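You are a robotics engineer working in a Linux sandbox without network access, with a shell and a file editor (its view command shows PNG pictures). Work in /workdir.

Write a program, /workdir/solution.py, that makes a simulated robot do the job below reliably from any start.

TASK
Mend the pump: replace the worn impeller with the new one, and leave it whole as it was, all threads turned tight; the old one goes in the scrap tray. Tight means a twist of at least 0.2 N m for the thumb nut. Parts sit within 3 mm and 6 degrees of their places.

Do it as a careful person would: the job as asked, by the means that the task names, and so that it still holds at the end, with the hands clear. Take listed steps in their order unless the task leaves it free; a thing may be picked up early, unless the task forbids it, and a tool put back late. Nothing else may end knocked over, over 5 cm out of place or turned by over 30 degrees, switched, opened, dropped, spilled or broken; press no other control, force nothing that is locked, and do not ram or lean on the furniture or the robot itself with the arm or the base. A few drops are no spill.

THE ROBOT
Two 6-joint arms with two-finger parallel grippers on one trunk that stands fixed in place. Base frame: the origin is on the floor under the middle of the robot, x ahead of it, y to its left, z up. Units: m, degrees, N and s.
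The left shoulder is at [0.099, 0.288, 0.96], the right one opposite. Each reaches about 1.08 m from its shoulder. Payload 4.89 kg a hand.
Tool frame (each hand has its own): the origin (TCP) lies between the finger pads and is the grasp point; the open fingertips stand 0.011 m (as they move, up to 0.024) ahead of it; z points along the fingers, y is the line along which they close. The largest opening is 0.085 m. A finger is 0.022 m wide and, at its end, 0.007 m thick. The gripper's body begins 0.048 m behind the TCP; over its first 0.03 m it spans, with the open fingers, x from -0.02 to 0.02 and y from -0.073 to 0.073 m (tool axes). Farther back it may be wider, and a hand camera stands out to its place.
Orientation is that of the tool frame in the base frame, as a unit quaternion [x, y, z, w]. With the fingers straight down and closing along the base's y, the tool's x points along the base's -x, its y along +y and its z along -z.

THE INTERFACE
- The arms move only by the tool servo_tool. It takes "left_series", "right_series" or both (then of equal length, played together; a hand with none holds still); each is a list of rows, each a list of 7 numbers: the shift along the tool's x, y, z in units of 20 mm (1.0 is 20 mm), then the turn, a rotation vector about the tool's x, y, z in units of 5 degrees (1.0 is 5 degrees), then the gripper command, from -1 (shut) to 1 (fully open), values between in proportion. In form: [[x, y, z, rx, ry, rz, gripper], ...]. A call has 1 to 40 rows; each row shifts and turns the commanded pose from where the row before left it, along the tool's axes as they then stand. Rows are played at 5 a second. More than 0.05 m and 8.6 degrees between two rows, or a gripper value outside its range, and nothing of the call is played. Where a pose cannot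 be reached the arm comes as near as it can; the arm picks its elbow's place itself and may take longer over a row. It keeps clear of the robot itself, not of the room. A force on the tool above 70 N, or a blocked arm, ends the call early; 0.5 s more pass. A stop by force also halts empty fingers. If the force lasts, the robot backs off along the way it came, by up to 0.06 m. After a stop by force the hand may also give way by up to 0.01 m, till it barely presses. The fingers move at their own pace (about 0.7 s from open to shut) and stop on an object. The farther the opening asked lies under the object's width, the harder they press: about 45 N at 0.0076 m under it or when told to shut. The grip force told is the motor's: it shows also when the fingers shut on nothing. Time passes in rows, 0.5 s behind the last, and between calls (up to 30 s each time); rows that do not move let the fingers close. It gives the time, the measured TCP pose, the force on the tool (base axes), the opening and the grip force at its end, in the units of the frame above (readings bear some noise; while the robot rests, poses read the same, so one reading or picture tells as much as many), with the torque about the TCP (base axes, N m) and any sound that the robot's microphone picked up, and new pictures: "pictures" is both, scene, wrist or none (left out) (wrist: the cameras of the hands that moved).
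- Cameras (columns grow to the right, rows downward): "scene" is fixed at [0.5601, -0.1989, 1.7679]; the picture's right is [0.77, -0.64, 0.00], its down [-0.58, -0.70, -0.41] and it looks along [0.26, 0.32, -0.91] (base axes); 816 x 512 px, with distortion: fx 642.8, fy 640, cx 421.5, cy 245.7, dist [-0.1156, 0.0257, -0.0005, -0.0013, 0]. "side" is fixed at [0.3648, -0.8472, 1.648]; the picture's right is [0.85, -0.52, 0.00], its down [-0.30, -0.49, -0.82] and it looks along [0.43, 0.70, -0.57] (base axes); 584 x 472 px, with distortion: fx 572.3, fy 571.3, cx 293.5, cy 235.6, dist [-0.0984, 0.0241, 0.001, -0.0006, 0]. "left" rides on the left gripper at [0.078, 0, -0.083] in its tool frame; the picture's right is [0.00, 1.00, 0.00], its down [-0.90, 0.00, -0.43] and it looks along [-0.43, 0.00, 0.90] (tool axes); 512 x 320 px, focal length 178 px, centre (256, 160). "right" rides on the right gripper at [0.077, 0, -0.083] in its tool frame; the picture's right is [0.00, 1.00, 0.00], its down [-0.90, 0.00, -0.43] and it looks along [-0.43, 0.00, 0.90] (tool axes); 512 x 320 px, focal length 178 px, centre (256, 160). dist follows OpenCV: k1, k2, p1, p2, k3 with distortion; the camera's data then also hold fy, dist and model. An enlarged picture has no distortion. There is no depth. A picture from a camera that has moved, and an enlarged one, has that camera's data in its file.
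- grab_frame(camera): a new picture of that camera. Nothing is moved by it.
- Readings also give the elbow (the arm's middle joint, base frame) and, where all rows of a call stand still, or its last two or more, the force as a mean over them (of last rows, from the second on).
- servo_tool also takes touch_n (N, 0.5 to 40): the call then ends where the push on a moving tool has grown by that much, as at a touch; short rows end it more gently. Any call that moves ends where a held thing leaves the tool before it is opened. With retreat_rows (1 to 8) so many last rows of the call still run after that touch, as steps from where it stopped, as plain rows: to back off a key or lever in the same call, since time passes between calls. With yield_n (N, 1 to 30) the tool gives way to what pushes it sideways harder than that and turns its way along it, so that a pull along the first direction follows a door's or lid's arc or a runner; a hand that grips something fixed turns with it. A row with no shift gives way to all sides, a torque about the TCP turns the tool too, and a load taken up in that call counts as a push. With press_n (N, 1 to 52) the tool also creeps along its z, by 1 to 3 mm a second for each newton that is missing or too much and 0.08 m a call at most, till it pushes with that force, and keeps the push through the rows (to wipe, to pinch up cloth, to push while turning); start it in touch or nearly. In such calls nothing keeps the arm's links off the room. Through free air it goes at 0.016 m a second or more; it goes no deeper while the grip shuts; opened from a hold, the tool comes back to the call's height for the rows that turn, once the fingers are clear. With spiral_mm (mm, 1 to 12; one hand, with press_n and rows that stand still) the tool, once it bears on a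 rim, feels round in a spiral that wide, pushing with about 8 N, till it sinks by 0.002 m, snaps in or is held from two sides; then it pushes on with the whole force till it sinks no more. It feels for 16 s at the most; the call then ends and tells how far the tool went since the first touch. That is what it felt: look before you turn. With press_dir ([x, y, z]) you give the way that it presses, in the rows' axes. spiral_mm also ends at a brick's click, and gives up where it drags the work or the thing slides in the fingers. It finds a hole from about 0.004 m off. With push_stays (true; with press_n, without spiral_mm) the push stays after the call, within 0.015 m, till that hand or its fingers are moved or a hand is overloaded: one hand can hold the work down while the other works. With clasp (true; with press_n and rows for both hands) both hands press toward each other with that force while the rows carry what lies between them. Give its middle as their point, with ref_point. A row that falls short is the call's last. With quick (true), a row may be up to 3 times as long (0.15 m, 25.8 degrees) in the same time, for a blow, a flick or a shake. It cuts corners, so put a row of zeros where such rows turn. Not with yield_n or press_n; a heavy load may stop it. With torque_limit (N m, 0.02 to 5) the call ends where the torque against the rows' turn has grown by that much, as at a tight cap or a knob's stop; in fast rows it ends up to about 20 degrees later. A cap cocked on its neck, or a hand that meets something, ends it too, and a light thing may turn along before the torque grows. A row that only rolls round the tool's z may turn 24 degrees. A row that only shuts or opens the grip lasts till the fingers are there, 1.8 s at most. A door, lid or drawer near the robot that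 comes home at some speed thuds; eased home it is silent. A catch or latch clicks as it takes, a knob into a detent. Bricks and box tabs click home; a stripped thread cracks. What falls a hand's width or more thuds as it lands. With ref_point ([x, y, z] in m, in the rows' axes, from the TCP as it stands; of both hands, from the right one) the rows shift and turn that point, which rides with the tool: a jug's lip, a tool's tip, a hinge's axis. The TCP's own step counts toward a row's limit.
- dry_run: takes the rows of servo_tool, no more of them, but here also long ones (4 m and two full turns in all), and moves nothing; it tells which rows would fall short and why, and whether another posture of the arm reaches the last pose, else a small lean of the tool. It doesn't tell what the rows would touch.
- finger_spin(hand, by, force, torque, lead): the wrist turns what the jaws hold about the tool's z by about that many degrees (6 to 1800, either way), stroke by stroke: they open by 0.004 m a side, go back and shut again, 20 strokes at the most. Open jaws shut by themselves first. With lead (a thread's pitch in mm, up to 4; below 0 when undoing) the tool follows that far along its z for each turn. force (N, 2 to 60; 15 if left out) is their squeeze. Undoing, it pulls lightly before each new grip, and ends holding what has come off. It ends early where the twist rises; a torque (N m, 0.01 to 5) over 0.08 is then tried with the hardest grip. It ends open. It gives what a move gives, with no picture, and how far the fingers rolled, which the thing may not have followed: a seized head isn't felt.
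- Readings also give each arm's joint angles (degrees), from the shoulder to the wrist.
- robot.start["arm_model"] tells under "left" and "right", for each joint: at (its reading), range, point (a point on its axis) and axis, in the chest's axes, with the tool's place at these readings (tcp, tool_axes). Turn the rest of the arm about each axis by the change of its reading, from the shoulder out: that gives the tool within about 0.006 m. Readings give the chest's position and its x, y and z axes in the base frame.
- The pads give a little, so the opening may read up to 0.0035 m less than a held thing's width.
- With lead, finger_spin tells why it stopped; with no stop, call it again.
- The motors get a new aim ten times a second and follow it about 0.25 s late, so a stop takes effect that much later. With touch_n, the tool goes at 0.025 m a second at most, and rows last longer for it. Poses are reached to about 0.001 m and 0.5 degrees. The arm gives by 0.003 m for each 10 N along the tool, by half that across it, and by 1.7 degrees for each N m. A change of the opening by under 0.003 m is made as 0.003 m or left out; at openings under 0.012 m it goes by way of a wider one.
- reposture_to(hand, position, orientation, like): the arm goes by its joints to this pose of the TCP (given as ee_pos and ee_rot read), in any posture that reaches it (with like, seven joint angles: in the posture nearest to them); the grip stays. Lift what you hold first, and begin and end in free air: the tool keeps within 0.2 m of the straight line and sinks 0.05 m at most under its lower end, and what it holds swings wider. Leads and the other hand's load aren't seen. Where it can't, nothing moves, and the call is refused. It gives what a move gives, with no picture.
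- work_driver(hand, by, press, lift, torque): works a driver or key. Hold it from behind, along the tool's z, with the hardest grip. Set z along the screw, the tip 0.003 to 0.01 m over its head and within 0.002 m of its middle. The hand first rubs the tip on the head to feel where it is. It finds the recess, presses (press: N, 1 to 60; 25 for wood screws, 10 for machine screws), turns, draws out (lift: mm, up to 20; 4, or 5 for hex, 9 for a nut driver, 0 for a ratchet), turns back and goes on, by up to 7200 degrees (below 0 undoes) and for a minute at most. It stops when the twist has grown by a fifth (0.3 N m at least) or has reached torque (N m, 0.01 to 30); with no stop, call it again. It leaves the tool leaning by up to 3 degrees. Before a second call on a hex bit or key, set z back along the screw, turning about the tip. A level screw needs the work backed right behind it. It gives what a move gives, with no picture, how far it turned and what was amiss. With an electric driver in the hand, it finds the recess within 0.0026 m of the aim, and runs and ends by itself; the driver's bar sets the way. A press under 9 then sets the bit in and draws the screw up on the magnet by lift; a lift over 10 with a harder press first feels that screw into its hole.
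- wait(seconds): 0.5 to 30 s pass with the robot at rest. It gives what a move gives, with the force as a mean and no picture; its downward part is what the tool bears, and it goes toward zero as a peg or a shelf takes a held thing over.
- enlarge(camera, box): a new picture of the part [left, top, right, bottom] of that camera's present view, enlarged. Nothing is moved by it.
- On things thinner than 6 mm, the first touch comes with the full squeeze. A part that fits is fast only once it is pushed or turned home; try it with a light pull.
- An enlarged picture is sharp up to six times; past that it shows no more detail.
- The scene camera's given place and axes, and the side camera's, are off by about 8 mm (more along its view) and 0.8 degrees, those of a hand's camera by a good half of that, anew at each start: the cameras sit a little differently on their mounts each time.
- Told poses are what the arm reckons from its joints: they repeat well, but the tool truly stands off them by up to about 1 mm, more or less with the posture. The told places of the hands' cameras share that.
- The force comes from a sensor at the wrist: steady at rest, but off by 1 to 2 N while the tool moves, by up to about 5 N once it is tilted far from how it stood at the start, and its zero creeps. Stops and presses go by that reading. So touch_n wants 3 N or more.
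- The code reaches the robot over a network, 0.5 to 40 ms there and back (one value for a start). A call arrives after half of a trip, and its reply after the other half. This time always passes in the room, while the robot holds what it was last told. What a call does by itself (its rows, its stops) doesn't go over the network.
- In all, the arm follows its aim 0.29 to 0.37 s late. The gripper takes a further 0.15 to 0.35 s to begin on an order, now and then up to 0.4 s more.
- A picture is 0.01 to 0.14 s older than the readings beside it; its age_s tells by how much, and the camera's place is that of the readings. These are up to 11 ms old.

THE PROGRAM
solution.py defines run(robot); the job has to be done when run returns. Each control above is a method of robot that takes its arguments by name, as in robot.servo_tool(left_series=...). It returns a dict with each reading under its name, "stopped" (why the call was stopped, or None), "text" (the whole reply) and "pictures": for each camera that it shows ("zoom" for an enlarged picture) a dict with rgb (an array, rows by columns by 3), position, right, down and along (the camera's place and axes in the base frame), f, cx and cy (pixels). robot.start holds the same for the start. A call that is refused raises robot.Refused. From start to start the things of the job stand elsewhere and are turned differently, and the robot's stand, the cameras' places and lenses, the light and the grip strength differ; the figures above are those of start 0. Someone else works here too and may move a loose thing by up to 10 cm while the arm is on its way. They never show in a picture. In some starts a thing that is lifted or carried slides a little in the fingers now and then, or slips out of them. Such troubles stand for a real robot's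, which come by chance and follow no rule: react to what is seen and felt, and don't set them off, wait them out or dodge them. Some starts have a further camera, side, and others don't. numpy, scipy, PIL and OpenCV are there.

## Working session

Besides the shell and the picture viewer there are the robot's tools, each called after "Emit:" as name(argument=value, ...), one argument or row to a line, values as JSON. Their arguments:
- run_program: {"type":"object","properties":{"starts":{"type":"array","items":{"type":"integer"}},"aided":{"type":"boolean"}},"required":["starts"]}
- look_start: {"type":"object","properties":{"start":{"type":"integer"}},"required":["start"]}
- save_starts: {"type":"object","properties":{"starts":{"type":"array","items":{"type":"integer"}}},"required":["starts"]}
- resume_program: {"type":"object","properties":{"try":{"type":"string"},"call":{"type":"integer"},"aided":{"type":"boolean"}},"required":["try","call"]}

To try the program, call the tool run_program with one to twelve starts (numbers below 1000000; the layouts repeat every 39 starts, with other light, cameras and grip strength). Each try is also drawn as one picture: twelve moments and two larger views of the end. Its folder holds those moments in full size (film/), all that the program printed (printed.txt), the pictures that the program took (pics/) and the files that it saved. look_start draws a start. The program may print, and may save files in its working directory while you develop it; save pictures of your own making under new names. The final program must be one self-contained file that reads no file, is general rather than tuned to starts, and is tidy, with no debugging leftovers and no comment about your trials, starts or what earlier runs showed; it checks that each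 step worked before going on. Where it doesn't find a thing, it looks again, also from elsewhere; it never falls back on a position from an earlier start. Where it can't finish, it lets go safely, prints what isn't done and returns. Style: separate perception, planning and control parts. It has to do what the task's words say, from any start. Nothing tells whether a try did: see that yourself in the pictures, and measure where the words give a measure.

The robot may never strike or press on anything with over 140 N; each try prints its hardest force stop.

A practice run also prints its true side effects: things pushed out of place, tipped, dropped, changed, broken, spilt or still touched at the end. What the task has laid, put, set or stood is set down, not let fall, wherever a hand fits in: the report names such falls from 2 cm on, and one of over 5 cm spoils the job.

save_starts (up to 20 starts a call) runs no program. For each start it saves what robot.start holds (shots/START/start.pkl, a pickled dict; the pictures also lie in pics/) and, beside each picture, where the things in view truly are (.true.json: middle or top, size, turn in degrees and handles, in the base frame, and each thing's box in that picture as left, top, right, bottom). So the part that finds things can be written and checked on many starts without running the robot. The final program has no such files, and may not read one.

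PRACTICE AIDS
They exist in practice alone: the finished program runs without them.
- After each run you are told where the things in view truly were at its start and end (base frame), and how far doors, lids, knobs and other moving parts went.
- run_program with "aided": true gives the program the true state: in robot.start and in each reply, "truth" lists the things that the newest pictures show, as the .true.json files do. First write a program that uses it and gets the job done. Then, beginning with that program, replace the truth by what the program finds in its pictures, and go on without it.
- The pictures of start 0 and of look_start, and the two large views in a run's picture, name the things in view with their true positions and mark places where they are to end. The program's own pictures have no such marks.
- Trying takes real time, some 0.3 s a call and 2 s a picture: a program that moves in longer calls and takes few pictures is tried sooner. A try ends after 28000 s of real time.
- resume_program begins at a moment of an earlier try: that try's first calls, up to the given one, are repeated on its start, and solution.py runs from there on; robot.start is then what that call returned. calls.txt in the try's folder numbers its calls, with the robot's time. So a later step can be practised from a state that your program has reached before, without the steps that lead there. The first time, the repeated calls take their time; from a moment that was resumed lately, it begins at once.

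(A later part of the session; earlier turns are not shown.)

View /workdir/runs/010_start0/film.png

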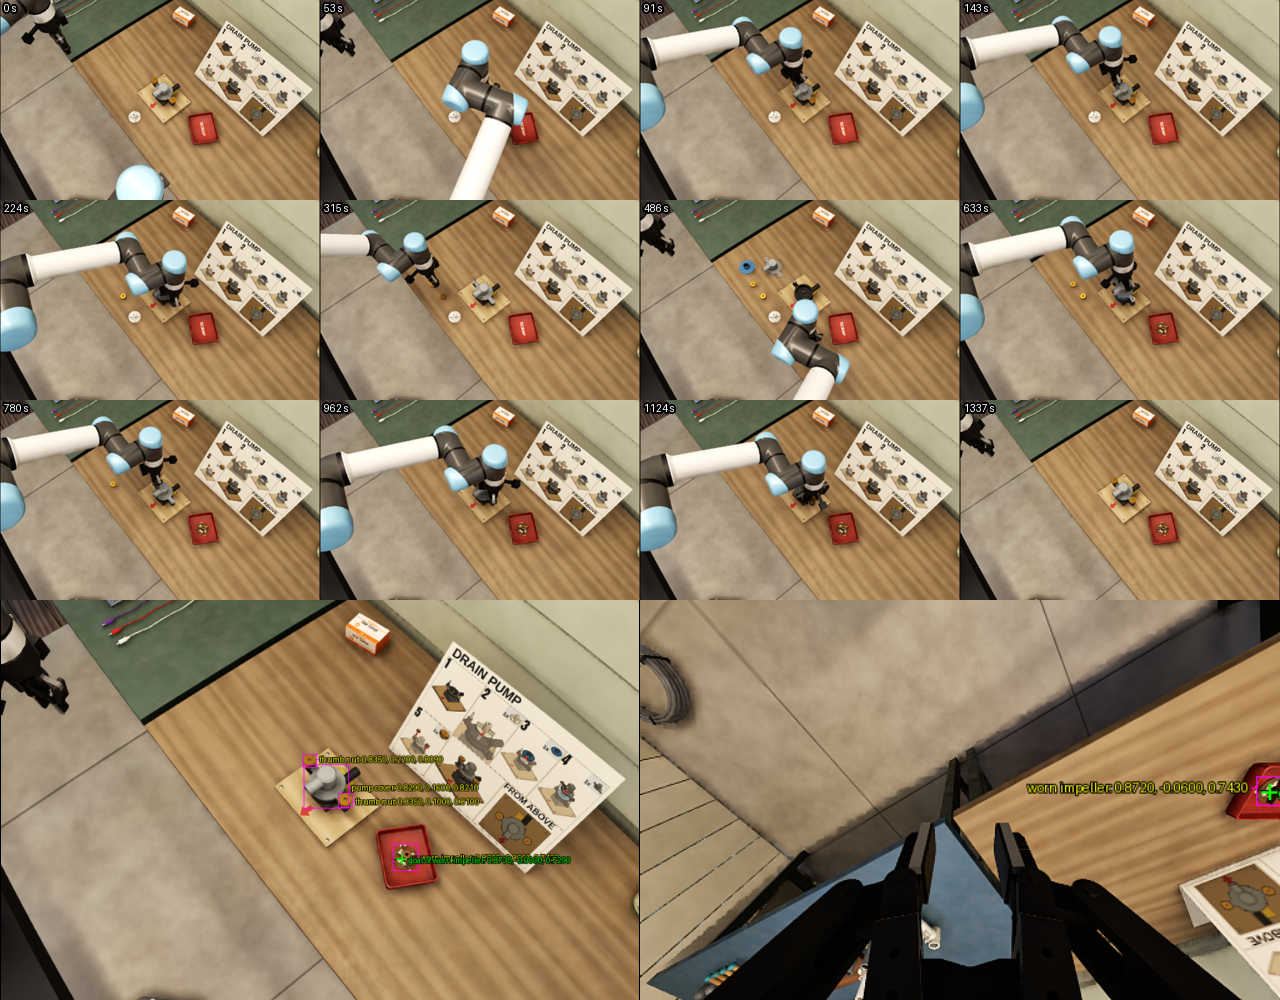

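```bash
cd /workdir; sed -n 1,200p runs/010_start0/printed.txt | grep -v truth | cut -c1-190 | sed -n 1,150p
```

```text
  #1 grab_frame {'camera': 'left'} 
  #2 grab_frame {'camera': 'right'} 
  #3 t2 l 5r  p[ 480.1  519.6 1040.5] yaw31.3 lean0.1 j7 -0 gap85.1 F[0.2 0.  0. ] Tz0.030 get_ready>survey>rest>move
  #4 t5 r 11r  p[ 479.6 -520.2 1039.1] yaw-31.4 lean0.3 j7 -0 gap85.1 F[ 0.1  0.4 -0.1] Tz0.020 get_ready>survey>rest>move
  #5 grab_frame {'camera': 'scene'} get_ready>survey>view
  #6 grab_frame {'camera': 'side'} get_ready>survey>view
    find WHOLE_PUMP guess [850.   0. 730.   0.   0.   0.] -> [848.6 162.5 714.7  -0.   -0.   -0.4] share 0.79 (1.5s)
  #7 t10 l 15r  p[849.1 163.4 914.2] yaw-8.7 lean0.4 j7 0 gap85.1 F[-0.2 -0.1  0. ] Tz0.020 get_ready>survey>measure_pump>travel>move
  #8 enlarge {'camera': 'left', 'box': [153, 61, 349, 184]} get_ready>survey>measure_pump>sight_pump>view
    find WHOLE_PUMP guess [848.6 162.5 714.7  -0.   -0.   -0.4] -> [825.5 155.9 719.2  -0.2   0.4   0.2] share 0.81 (1.7s)
  #9 t14 l 1r  p[849.  163.1 914.2] yaw-8.6 lean0.3 j7 0 gap0.0 F[0.  0.3 0.4] Tz0.030 get_ready>survey>measure_pump>set_fingers
  #10 t15 l 3r  p[825.1 156.4 886.7] yaw-9.8 lean0.3 j7 -0 gap0.0 F[ 0.2 -0.3  0.4] Tz0.050 get_ready>survey>measure_pump>move
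  #11 t18 l 24r {'touch_n': 4} p[825.4 156.4 869.9] yaw-9.8 lean0.2 j7 -0 gap0.0 F[-0.6  0.   1.3] Tz0.030 get_ready>survey>measure_pump>feel STOP stopped in row 11 (left hand): the force on
  #12 t19 l 3r  p[825.5 156.7 899.6] yaw-9.8 lean0.2 j7 -0 gap0.0 F[ 0.2 -0.3 -0.1] Tz0.000 get_ready>survey>measure_pump>back_off>move
  #13 t20 l 1r  p[825.5 156.6 899.5] yaw-9.8 lean0.2 j7 -0 gap84.8 F[-0.2 -0.3 -0.3] Tz0.010 get_ready>survey>measure_pump>set_fingers
  #14 t25 l 20r  p[835.8 183.8 901.5] yaw-157.2 lean0.2 j7 -150 gap84.8 F[-0.2 -0.9  0.3] Tz0.020 get_ready>survey>measure_pump>move
  #15 enlarge {'camera': 'left', 'box': [156, 62, 392, 210]} get_ready>survey>measure_pump>sight_pump>view
    find WHOLE_PUMP guess [825.5 155.9 724.8   0.    0.    0.2] -> [839.6 167.4 719.    0.2  -0.5   0.1] share 0.79 (0.2s)
  #16 t28 l 10r  p[815.5 127.8 900.7] yaw-86.4 lean0.2 j7 -75 gap84.8 F[-0.4 -0.3 -0.1] Tz0.000 get_ready>survey>measure_pump>move
  #17 enlarge {'camera': 'left', 'box': [129, 25, 409, 200]} get_ready>survey>measure_pump>sight_pump>view
    find WHOLE_PUMP guess [825.5 155.9 724.8   0.    0.    0.2] -> [828.6 167.7 719.    0.4   0.1   0.1] share 0.85 (0.2s)
  #18 t31 l 11r  p[825.4 156.3 900.7] yaw-9.5 lean0.3 j7 0 gap84.8 F[-0.2 -0.3  0.2] Tz0.020 get_ready>survey>measure_pump>move
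  #19 enlarge {'camera': 'left', 'box': [141, 57, 360, 194]} get_ready>survey>measure_pump>sight_pump>view
    find WHOLE_PUMP guess [825.5 155.9 724.8   0.    0.    0.2] -> [825.5 156.  718.9  -0.1   0.4   0.1] share 0.81 (0.2s)
  #20 t34 l 11r  p[835.7 184.2 900.3] yaw67.4 lean0.3 j7 75 gap84.8 F[ 0.  -0.3  0.3] Tz0.030 get_ready>survey>measure_pump>move
  #21 enlarge {'camera': 'left', 'box': [93, 3, 401, 195]} get_ready>survey>measure_pump>sight_pump>view
    find WHOLE_PUMP guess [825.5 155.9 724.8   0.    0.    0.2] -> [836.  150.4 719.2  -0.6  -0.    0.1] share 0.83 (0.2s)
  #22 t37 l 10r  p[815.8 127.3 900.3] yaw138.4 lean0.2 j7 150 gap84.8 F[-0.2 -0.1  0.6] Tz0.010 get_ready>survey>measure_pump>move
  #23 enlarge {'camera': 'left', 'box': [102, 43, 374, 213]} get_ready>survey>measure_pump>sight_pump>view
    find WHOLE_PUMP guess [825.5 155.9 724.8   0.    0.    0.2] -> [843.6 158.6 719.1  -0.2  -0.4   0.2] share 0.79 (0.2s)
    calibrate [835.4 159.6 724.8  -0.   -0.    0. ] mount [ 4.55  7.51 -2.16 -0.48  0.11  0.14] share 0.82
  #24 t41 l 15r  p[ 481.2  519.7 1040.3] yaw31.3 lean0.2 j7 0 gap84.8 F[ 0.2 -0.5 -0.2] Tz0.040 get_ready>survey>calibrate_helper>travel>rest>travel>move
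  #25 t46 r 19r  p[777.2 116.6 915.8] yaw42.8 lean0.1 j7 -15 gap85.1 F[-0.4 -0.1  0.2] Tz-0.010 get_ready>survey>calibrate_helper>travel>move
  #26 enlarge {'camera': 'right', 'box': [136, 93, 365, 236]} get_ready>survey>calibrate_helper>sight_pump>view
    find WHOLE_PUMP guess [835.4 159.6 724.8  -0.   -0.    0. ] -> [831.9 159.2 723.6  -0.1   0.1  -0.1] share 0.86 (0.2s)
    calibrate [835.4 159.6 724.8  -0.   -0.    0. ] mount [-2.16  2.11  0.14 -0.18  0.01 -0.12] share 0.86
    find WHOLE_PUMP guess [835.4 159.6 724.8  -0.   -0.    0. ] -> [848.6 162.6 714.4  -0.   -0.   -0.4] share 0.79 (0.2s)
    find WHOLE_PUMP guess [835.4 159.6 724.8  -0.   -0.    0. ] -> [832.3 171.3 731.3   0.   -0.   -0.1] share 0.56 (0.2s)
    find NEW_IMPELLER guess [835.4 159.6 724.8   0.    0.    0. ] -> [678.4 170.4 724.8   0.   -0.   14. ] share 0.77 (4.3s)
    find TRAY guess [835.4 159.6 724.8   0.    0.    0. ] -> [873.  -62.2 725.8  -0.   -0.   59.5] share 0.88 (1.4s)
Done: find the pump, the new impeller and the tray.
  #27 t53 l 1r  p[ 481.1  520.  1040.6] yaw31.5 lean0.2 j7 0 gap42.2 F[0.  0.  0.1] Tz0.030 take_off>reach_for_nut>approach>set_fingers
  #28 t58 r 19r  p[ 480.7 -520.  1041.1] yaw-31.4 lean0.1 j7 0 gap85.1 F[0.2 0.5 0.6] Tz-0.010 take_off>reach_for_nut>approach>travel>rest>travel>move
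  #29 t61 l 14r  p[835.4 219.2 890.6] yaw-5.0 lean0.2 j7 -0 gap42.2 F[ 0.   0.4 -0.2] Tz0.020 take_off>reach_for_nut>approach>travel>move
  #30 enlarge {'camera': 'left', 'box': [206, 124, 296, 180]} take_off>reach_for_nut>approach>sight>view
    find NUT guess [835.4 219.6 800.8   0.    0.    0. ] -> [835.5 219.6 800.8  -0.   -0.    0. ] share 0.79 (0.1s)
  #31 t63 l 1r  p[835.5 219.1 890.8] yaw-4.9 lean0.2 j7 -0 gap35.5 F[-0.1 -0.2  0. ] Tz0.010 take_off>reach_for_nut>set_fingers
  #32 t64 l 4r  p[835.3 220.2 850.4] yaw-4.9 lean0.1 j7 -0 gap35.5 F[ 0.1 -0.2  0.5] Tz0.030 take_off>reach_for_nut>reach_down>settle>move
  #33 t65 l 2r  p[835.8 219.5 850.3] yaw-5.0 lean0.1 j7 -0 gap35.5 F[0.3 0.1 0.6] Tz0.030 take_off>reach_for_nut>reach_down>settle>move
  #34 t67 l 6r {'touch_n': 5.0} p[835.2 219.3 831. ] yaw-4.4 lean0.4 j7 0 gap35.5 F[-0.2 -0.3  0.1] Tz0.040 take_off>reach_for_nut>reach_down>feel
  #35 t69 l 8r  p[835.  219.6 829.8] yaw-173.1 lean0.4 j7 -168 gap35.5 F[ 0.3 -0.2  0.1] Tz0.020 take_off>unscrew>regrip_nut
  #36 t70 l 2r  p[835.  219.6 829.8] yaw-173.1 lean0.4 j7 -168 gap35.5 F[ 0.1  0.1 -0.1] Tz0.020 take_off>unscrew>regrip_nut>settle>move
  #37 t71 l 2r  p[835.8 219.1 829.7] yaw-172.7 lean0.3 j7 -168 gap35.5 F[ 0.1 -0.1  0.2] Tz0.010 take_off>unscrew>regrip_nut>settle>move
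  #38 t72 l 2r  p[835.2 219.7 830.7] yaw-172.7 lean0.4 j7 -168 gap35.5 F[ 0.1 -0.4  0.1] Tz0.020 take_off>unscrew>regrip_nut>settle>move
  #39 t73 l 2r  p[835.1 219.7 829.8] yaw-173.1 lean0.3 j7 -168 gap35.5 F[ 0.1  0.  -0.2] Tz0.030 take_off>unscrew>regrip_nut>settle>move
  #40 t75 l 1r  p[835.6 219.8 829.9] yaw-173.1 lean0.2 j7 -168 gap26.9 F[-0.4 -0.2  0.5] Tz-0.030 take_off>unscrew>regrip_nut>shut_on>set_fingers
  #41 t76 l 1r  p[835.6 219.8 829.9] yaw-173.1 lean0.2 j7 -168 gap26.9 F[-0.3  0.5  0.2] Tz0.000 take_off>unscrew>regrip_nut>shut_on
  #42 t80 l 17r  p[835.6 219.6 831. ] yaw163.2 lean0.1 j7 168 gap26.9 F[ 0.  -0.2 -8.1] Tz0.060 take_off>unscrew>undo_stroke
  #43 t80 l 1r  p[835.6 219.6 831. ] yaw163.1 lean0.1 j7 168 gap26.9 F[-1.1 -0.2 -3.9] Tz0.050 take_off>unscrew>undo_stroke
  #44 t82 l 1r  p[835.7 219.6 831. ] yaw163.1 lean0.1 j7 168 gap35.5 F[0.  0.1 0. ] Tz0.020 take_off>unscrew>regrip_nut>set_fingers
  #45 t85 l 14r  p[835.8 219.5 831.7] yaw-173.2 lean0.2 j7 -168 gap35.5 F[0.8 0.  0. ] Tz0.010 take_off>unscrew>regrip_nut
  #46 t86 l 2r  p[835.7 219.6 830.3] yaw-172.5 lean0.1 j7 -168 gap35.5 F[0.3 0.1 0.2] Tz0.030 take_off>unscrew>regrip_nut>settle>move
  #47 t87 l 2r  p[834.8 220.3 831.5] yaw-173.1 lean0.4 j7 -168 gap35.5 F[ 0.1 -0.3  0. ] Tz0.010 take_off>unscrew>regrip_nut>settle>move
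  #48 t88 l 2r  p[835.2 218.8 830.4] yaw-172.5 lean0.1 j7 -168 gap35.5 F[ 0.3 -0.4 -0.1] Tz0.010 take_off>unscrew>regrip_nut>settle>move
  #49 t89 l 2r  p[835.7 219.7 831.4] yaw-173.0 lean0.4 j7 -168 gap35.5 F[ 0.  -0.1  0.4] Tz0.030 take_off>unscrew>regrip_nut>settle>move
  #50 t91 l 1r  p[835.7 219.6 831.4] yaw-173.0 lean0.4 j7 -168 gap25.9 F[ 0.4 -1.1 -0.2] Tz0.060 take_off>unscrew>regrip_nut>shut_on>set_fingers
  #51 t92 l 1r  p[835.7 219.6 831.4] yaw-173.0 lean0.4 j7 -168 gap25.9 F[ 0.3 -1.1  0.2] Tz0.040 take_off>unscrew>regrip_nut>shut_on
  #52 t96 l 17r  p[835.7 219.6 832.4] yaw163.1 lean0.1 j7 168 gap25.9 F[-0.4 -0.7 -9.8] Tz0.050 take_off>unscrew>undo_stroke
  #53 t96 l 1r  p[835.7 219.6 832.4] yaw163.1 lean0.1 j7 168 gap25.9 F[-1.3 -0.7 -3.5] Tz0.050 take_off>unscrew>undo_stroke
  #54 t98 l 1r  p[835.8 219.6 833.4] yaw163.1 lean0.1 j7 168 gap35.2 F[-0.5 -0.5  0. ] Tz0.020 take_off>unscrew>regrip_nut>set_fingers
  #55 t101 l 14r  p[835.5 220.3 831.5] yaw-172.9 lean0.3 j7 -168 gap35.2 F[ 0.1 -0.3 -0.7] Tz0.030 take_off>unscrew>regrip_nut
  #56 t102 l 2r  p[836.  218.8 831.7] yaw-173.0 lean0.3 j7 -168 gap35.2 F[ 0.2 -0.3 -0.3] Tz0.020 take_off>unscrew>regrip_nut>settle>move
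  #57 t103 l 2r  p[834.7 219.6 832.4] yaw-173.0 lean0.3 j7 -168 gap35.2 F[0.1 0.  0.3] Tz0.010 take_off>unscrew>regrip_nut>settle>move
  #58 t104 l 2r  p[835.4 220.2 831.6] yaw-172.5 lean0.3 j7 -168 gap35.2 F[ 0.5 -0.2  0. ] Tz0.030 take_off>unscrew>regrip_nut>settle>move
  #59 t105 l 2r  p[835.5 219.  832.2] yaw-173.0 lean0.3 j7 -168 gap35.2 F[ 0.4 -0.3 -0.3] Tz0.030 take_off>unscrew>regrip_nut>settle>move
  #60 t107 l 1r  p[835.2 219.7 832.6] yaw-172.9 lean0.4 j7 -168 gap26.2 F[0.1 2.2 0.5] Tz0.060 take_off>unscrew>regrip_nut>shut_on>set_fingers
  #61 t108 l 1r  p[835.2 219.7 832.6] yaw-172.9 lean0.4 j7 -168 gap26.2 F[0.3 2.4 0.5] Tz0.050 take_off>unscrew>regrip_nut>shut_on
  #62 t112 l 17r  p[835.3 219.6 833.3] yaw163.2 lean0.5 j7 168 gap26.2 F[-1.3  2.4 -5.5] Tz0.010 take_off>unscrew>undo_stroke
  #63 t112 l 1r  p[835.3 219.6 833.3] yaw163.2 lean0.7 j7 168 gap26.2 F[-2.5  3.2 -2.1] Tz0.030 take_off>unscrew>undo_stroke
  #64 t114 l 1r  p[835.4 219.7 833.3] yaw163.3 lean0.6 j7 168 gap35.2 F[-0.1  0.1  0.2] Tz0.010 take_off>unscrew>regrip_nut>set_fingers
  #65 t118 l 15r  p[835.3 219.6 833.7] yaw-173.2 lean0.1 j7 -168 gap35.2 F[ 0.4 -0.6  0.1] Tz0.040 take_off>unscrew>regrip_nut
  #66 t119 l 2r  p[836.1 219.1 832.7] yaw-172.8 lean0.1 j7 -168 gap35.2 F[0.  0.2 0.7] Tz0.020 take_off>unscrew>regrip_nut>settle>move
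  #67 t120 l 2r  p[835.5 219.7 832.7] yaw-172.8 lean0.1 j7 -168 gap35.2 F[ 0.1 -0.1  0.7] Tz0.010 take_off>unscrew>regrip_nut>settle>move
  #68 t121 l 1r  p[835.5 219.7 832.7] yaw-172.8 lean0.1 j7 -168 gap26.9 F[0.4 0.2 0.7] Tz0.010 take_off>unscrew>regrip_nut>shut_on>set_fingers
  #69 t122 l 1r  p[835.5 219.7 832.7] yaw-172.8 lean0.1 j7 -168 gap26.9 F[0.3 0.5 0.4] Tz0.010 take_off>unscrew>regrip_nut>shut_on
  #70 t126 l 17r  p[835.6 219.6 833.7] yaw163.2 lean0.2 j7 168 gap26.9 F[ 0.3 -0.4 -8.2] Tz0.070 take_off>unscrew>undo_stroke
  #71 t127 l 1r  p[835.6 219.6 833.7] yaw163.1 lean0.2 j7 168 gap26.9 F[-1.3 -0.5 -1.5] Tz0.070 take_off>unscrew>undo_stroke
  #72 t128 l 1r  p[835.3 219.8 834.9] yaw163.1 lean0.2 j7 168 gap35.5 F[-0.4 -0.2  0.5] Tz0.020 take_off>unscrew>regrip_nut>set_fingers
  #73 t132 l 14r  p[835.7 219.8 833.2] yaw-173.1 lean0.3 j7 -168 gap35.5 F[-0.1 -0.3  0.1] Tz0.010 take_off>unscrew>regrip_nut
  #74 t133 l 2r  p[834.6 219.  834. ] yaw-173.0 lean0.4 j7 -168 gap35.5 F[ 0.2 -0.3  0.1] Tz0.030 take_off>unscrew>regrip_nut>settle>move
  #75 t134 l 2r  p[835.5 219.7 834.1] yaw-172.5 lean0.3 j7 -168 gap35.5 F[ 0.3 -0.2  0. ] Tz0.050 take_off>unscrew>regrip_nut>settle>move
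  #76 t135 l 2r  p[835.6 219.7 832.9] yaw-173.0 lean0.4 j7 -168 gap35.5 F[ 0.3 -0.3  0.2] Tz0.040 take_off>unscrew>regrip_nut>settle>move
  #77 t136 l 2r  p[835.3 219.8 834. ] yaw-173.0 lean0.3 j7 -168 gap35.5 F[0.6 0.  0.3] Tz0.020 take_off>unscrew>regrip_nut>settle>move
  #78 t137 l 1r  p[835.3 219.8 834.1] yaw-173.0 lean0.4 j7 -168 gap26.9 F[-0.2 -0.1  0.4] Tz0.020 take_off>unscrew>regrip_nut>shut_on>set_fingers
  #79 t138 l 1r  p[835.3 219.8 834.1] yaw-173.0 lean0.4 j7 -168 gap26.9 F[0.2 0.1 0.5] Tz0.020 take_off>unscrew>regrip_nut>shut_on
  #80 t142 l 17r  p[835.4 219.8 834.7] yaw163.1 lean0.0 j7 168 gap26.9 F[ 0.1 -0.2 -6.1] Tz0.040 take_off>unscrew>undo_stroke
  #81 t143 l 1r  p[835.4 219.8 834.7] yaw163.1 lean0.0 j7 168 gap26.9 F[-0.9  0.  -1.8] Tz0.040 take_off>unscrew>undo_stroke
  #82 t144 l 1r  p[835.4 219.7 835.9] yaw163.1 lean0.0 j7 168 gap35.5 F[-0.2 -0.1  0.1] Tz0.030 take_off>unscrew>regrip_nut>set_fingers
  #83 t148 l 14r  p[835.1 219.7 833.9] yaw-172.8 lean0.0 j7 -168 gap35.5 F[ 0.  -0.4  0.5] Tz0.020 take_off>unscrew>regrip_nut
  #84 t149 l 2r  p[835.4 219.9 834.7] yaw-172.7 lean0.0 j7 -168 gap35.5 F[0.4 0.  0. ] Tz0.010 take_off>unscrew>regrip_nut>settle>move
  #85 t150 l 1r  p[835.4 219.9 834.7] yaw-172.7 lean0.0 j7 -168 gap26.9 F[-0.2 -0.1 -0.3] Tz0.000 take_off>unscrew>regrip_nut>shut_on>set_fingers
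  #86 t151 l 1r  p[835.4 219.9 834.7] yaw-172.7 lean0.0 j7 -168 gap26.9 F[ 0.1 -0.4  0.4] Tz0.010 take_off>unscrew>regrip_nut>shut_on
  #87 t155 l 17r  p[835.2 219.6 835.8] yaw163.2 lean0.0 j7 168 gap26.9 F[ 0.  -1.1 -8.3] Tz0.010 take_off>unscrew>undo_stroke
  #88 t156 l 1r  p[835.2 219.6 835.8] yaw163.2 lean0.0 j7 168 gap26.9 F[-1.3 -0.4 -1.9] Tz0.030 take_off>unscrew>undo_stroke
  #89 t157 l 1r  p[835.8 219.8 836.5] yaw163.2 lean0.0 j7 168 gap35.5 F[ 0.  -0.3  0.7] Tz0.020 take_off>unscrew>regrip_nut>set_fingers
  #90 t160 l 15r  p[835.4 219.8 834.8] yaw-172.9 lean0.1 j7 -168 gap35.5 F[-0.2 -0.1  0.3] Tz0.010 take_off>unscrew>regrip_nut
  #91 t161 l 2r  p[835.3 219.8 836. ] yaw-173.0 lean0.1 j7 -168 gap35.5 F[ 0.4 -0.1  0.3] Tz0.020 take_off>unscrew>regrip_nut>settle>move
  #92 t163 l 1r  p[835.4 219.7 836.1] yaw-173.0 lean0.1 j7 -168 gap26.2 F[ 0.1 -0.4  0.3] Tz0.010 take_off>unscrew>regrip_nut>shut_on>set_fingers
  #93 t164 l 1r  p[835.4 219.7 836.1] yaw-173.0 lean0.1 j7 -168 gap26.2 F[ 0.1 -0.2  0.3] Tz0.000 take_off>unscrew>regrip_nut>shut_on
  #94 t168 l 17r  p[835.3 219.6 839.8] yaw163.2 lean0.0 j7 168 gap26.2 F[ 0.3  0.5 -0.2] Tz0.030 take_off>unscrew>undo_stroke
  #95 t169 l 5r {'touch_n': 15} p[835.4 219.6 863.6] yaw163.2 lean0.1 j7 168 gap26.2 F[ 0.   0.1 -0.4] Tz0.010 take_off>unscrew>lift>feel
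  #96 t170 l 2r  p[835.4 219.5 884.9] yaw163.2 lean0.0 j7 168 gap26.2 F[-0.2 -0.5 -0.4] Tz0.030 take_off>put_aside>bring_over>travel>move
  #97 t176 l 22r  p[695.1 280.2 883.6] yaw-0.1 lean0.2 j7 0 gap26.2 F[ 0.3 -0.2 -0.6] Tz0.030 take_off>put_aside>bring_over>travel>move
  #98 t177 l 5r  p[695.4 280.1 784.6] yaw0.3 lean0.0 j7 1 gap26.2 F[-0.3 -0.3  0.3] Tz0.030 take_off>put_aside>bring_over>travel>move
  #99 enlarge {'camera': 'left', 'box': [195, 154, 301, 220]} take_off>put_aside>set_down>check_hold>view_of_load>view
    held NUT at [-0.   0.  29.3] change [-0.   0.1  0.1  0.   0.8 -0. ] share 0.89 (2.0s)
  #100 t180 l 2r  p[695.3 280.1 784.5] yaw-0.2 lean0.6 j7 0 gap26.2 F[-0.5 -0.3 -0.4] Tz0.040 take_off>put_aside>set_down>move
  #101 t183 l 12r {'touch_n': 5.0} p[695.5 279.9 754.3] yaw-0.2 lean0.6 j7 0 gap26.2 F[-0.1 -0.4  1.7] Tz0.040 take_off>put_aside>set_down>feel STOP stopped in row 10 (left hand): the force 
  #102 t184 l 1r  p[695.4 279.9 754.3] yaw-0.2 lean0.6 j7 0 gap42.2 F[-0.1 -0.4  0.4] Tz0.030 take_off>put_aside>set_down>release>set_fingers
  #103 t185 l 3r  p[694.6 279.9 784.5] yaw-0.2 lean0.8 j7 0 gap42.2 F[0.2 0.2 0.2] Tz0.010 take_off>put_aside>set_down>back_off>move
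Done: take off the first nut.
  #104 t187 l 4r  p[694.5 279.8 886.2] yaw-0.2 lean0.8 j7 0 gap42.2 F[ 0.3 -0.5  0.3] Tz0.020 take_off>reach_for_nut>approach>travel>move
  #105 t189 l 7r  p[835.5  99.6 890.8] yaw-13.1 lean0.2 j7 0 gap42.2 F[ 0.3 -0.1  0.3] Tz0.030 take_off>reach_for_nut>approach>travel>move
  #106 enlarge {'camera': 'left', 'box': [205, 124, 295, 180]} take_off>reach_for_nut>approach>sight>view
    find NUT guess [835.5  99.6 800.8   0.    0.    0. ] -> [835.4  99.7 800.8  -0.   -0.    0. ] share 0.79 (0.0s)
  #107 t190 l 1r  p[835.4  99.8 890.6] yaw-13.1 lean0.2 j7 0 gap35.2 F[-0.1 -0.1  0.1] Tz0.030 take_off>reach_for_nut>set_fingers
  #108 t192 l 4r  p[835.4  99.8 850.7] yaw-13.1 lean0.2 j7 0 gap35.2 F[-0.1  0.3  0.8] Tz0.050 take_off>reach_for_nut>reach_down>settle>move
  #109 t194 l 6r {'touch_n': 5.0} p[836.   99.7 829.8] yaw-13.6 lean0.4 j7 -0 gap35.2 F[ 0.7 -0.4  0.8] Tz0.030 take_off>reach_for_nut>reach_down>feel
  #110 t196 l 7r  p[836.1  99.5 829.8] yaw178.9 lean0.3 j7 -168 gap35.2 F[-0.1 -0.2  0.4] Tz0.020 take_off>unscrew>regrip_nut
  #111 t197 l 2r  p[835.4  99.6 830.9] yaw179.1 lean0.3 j7 -168 gap35.2 F[ 0.2 -0.3 -0.1] Tz0.020 take_off>unscrew>regrip_nut>settle>move
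  #112 t198 l 2r  p[835.6  99.4 829.7] yaw178.6 lean0.4 j7 -168 gap35.2 F[ 0.2 -0.1  0.1] Tz0.030 take_off>unscrew>regrip_nut>settle>move
  #113 t199 l 2r  p[835.8  99.6 829.9] yaw178.6 lean0.5 j7 -168 gap35.2 F[-0.2 -0.1  0.3] Tz0.020 take_off>unscrew>regrip_nut>settle>move
  #114 t200 l 2r  p[834.9 100.4 829.8] yaw178.6 lean0.3 j7 -168 gap35.2 F[0.  0.3 0.4] Tz0.020 take_off>unscrew>regrip_nut>settle>move
  #115 t201 l 1r  p[834.8  99.8 829.9] yaw178.6 lean0.3 j7 -168 gap25.9 F[ 0.7 -2.3  0.9] Tz0.030 take_off>unscrew>regrip_nut>shut_on>set_fingers
  #116 t202 l 1r  p[834.8  99.8 829.9] yaw178.6 lean0.3 j7 -168 gap25.9 F[ 0.3 -2.7  0.6] Tz0.020 take_off>unscrew>regrip_nut>shut_on
  #117 t206 l 17r  p[834.9 100.  830.9] yaw154.7 lean0.0 j7 168 gap25.9 F[ 0.3 -0.7 -8.3] Tz0.040 take_off>unscrew>undo_stroke
  #118 t207 l 1r  p[834.9 100.  830.9] yaw154.7 lean0.0 j7 168 gap25.9 F[-1.3 -0.2 -1.8] Tz0.040 take_off>unscrew>undo_stroke
  #119 t208 l 1r  p[834.8  99.7 832. ] yaw154.7 lean0.0 j7 168 gap35.2 F[0. 0. 0.] Tz0.020 take_off>unscrew>regrip_nut>set_fingers
  #120 t211 l 14r  p[835.5 100.1 830.3] yaw178.7 lean0.3 j7 -168 gap35.2 F[0.  0.  0.4] Tz0.030 take_off>unscrew>regrip_nut
  #121 t212 l 2r  p[834.7  99.4 830.3] yaw178.9 lean0.3 j7 -168 gap35.2 F[ 0.  -0.1  0.6] Tz0.030 take_off>unscrew>regrip_nut>settle>move
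  #122 t214 l 2r  p[836.2  99.4 831.4] yaw178.9 lean0.3 j7 -168 gap35.2 F[0.1 0.1 0.2] Tz0.010 take_off>unscrew>regrip_nut>settle>move
  #123 t214 l 2r  p[835.4 100.1 831.2] yaw178.9 lean0.3 j7 -168 gap35.2 F[ 0.2 -0.1  0.5] Tz0.020 take_off>unscrew>regrip_nut>settle>move
  #124 t216 l 2r  p[835.3  99.2 831. ] yaw178.3 lean0.3 j7 -168 gap35.2 F[0.2 0.4 0.6] Tz0.020 take_off>unscrew>regrip_nut>settle>move
  #125 t217 l 1r  p[835.4  99.6 831.1] yaw178.3 lean0.3 j7 -168 gap26.9 F[0.7 2.  1.2] Tz0.030 take_off>unscrew>regrip_nut>shut_on>set_fingers
  #126 t218 l 1r  p[835.4  99.6 831.1] yaw178.3 lean0.3 j7 -168 gap26.9 F[0.8 2.7 1.1] Tz0.050 take_off>unscrew>regrip_nut>shut_on
  #127 t222 l 17r  p[835.3  99.6 831.8] yaw154.6 lean0.2 j7 168 gap26.9 F[-0.1 -0.3 -7.5] Tz0.050 take_off>unscrew>undo_stroke
  #128 t223 l 1r  p[835.3  99.6 831.8] yaw154.6 lean0.2 j7 168 gap26.9 F[-1.4  0.  -3.4] Tz0.040 take_off>unscrew>undo_stroke
  #129 t224 l 1r  p[835.3  99.5 831.9] yaw154.5 lean0.2 j7 168 gap35.5 F[-0.1  0.1  0.4] Tz0.030 take_off>unscrew>regrip_nut>set_fingers
  #130 t228 l 14r  p[835.4  99.4 832.4] yaw178.4 lean0.2 j7 -168 gap35.5 F[-0.1  0.1  0.8] Tz0.040 take_off>unscrew>regrip_nut
  #131 t229 l 2r  p[835.4  99.4 832.4] yaw179.0 lean0.2 j7 -168 gap35.5 F[-0.1  0.   0. ] Tz0.040 take_off>unscrew>regrip_nut>settle>move
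```

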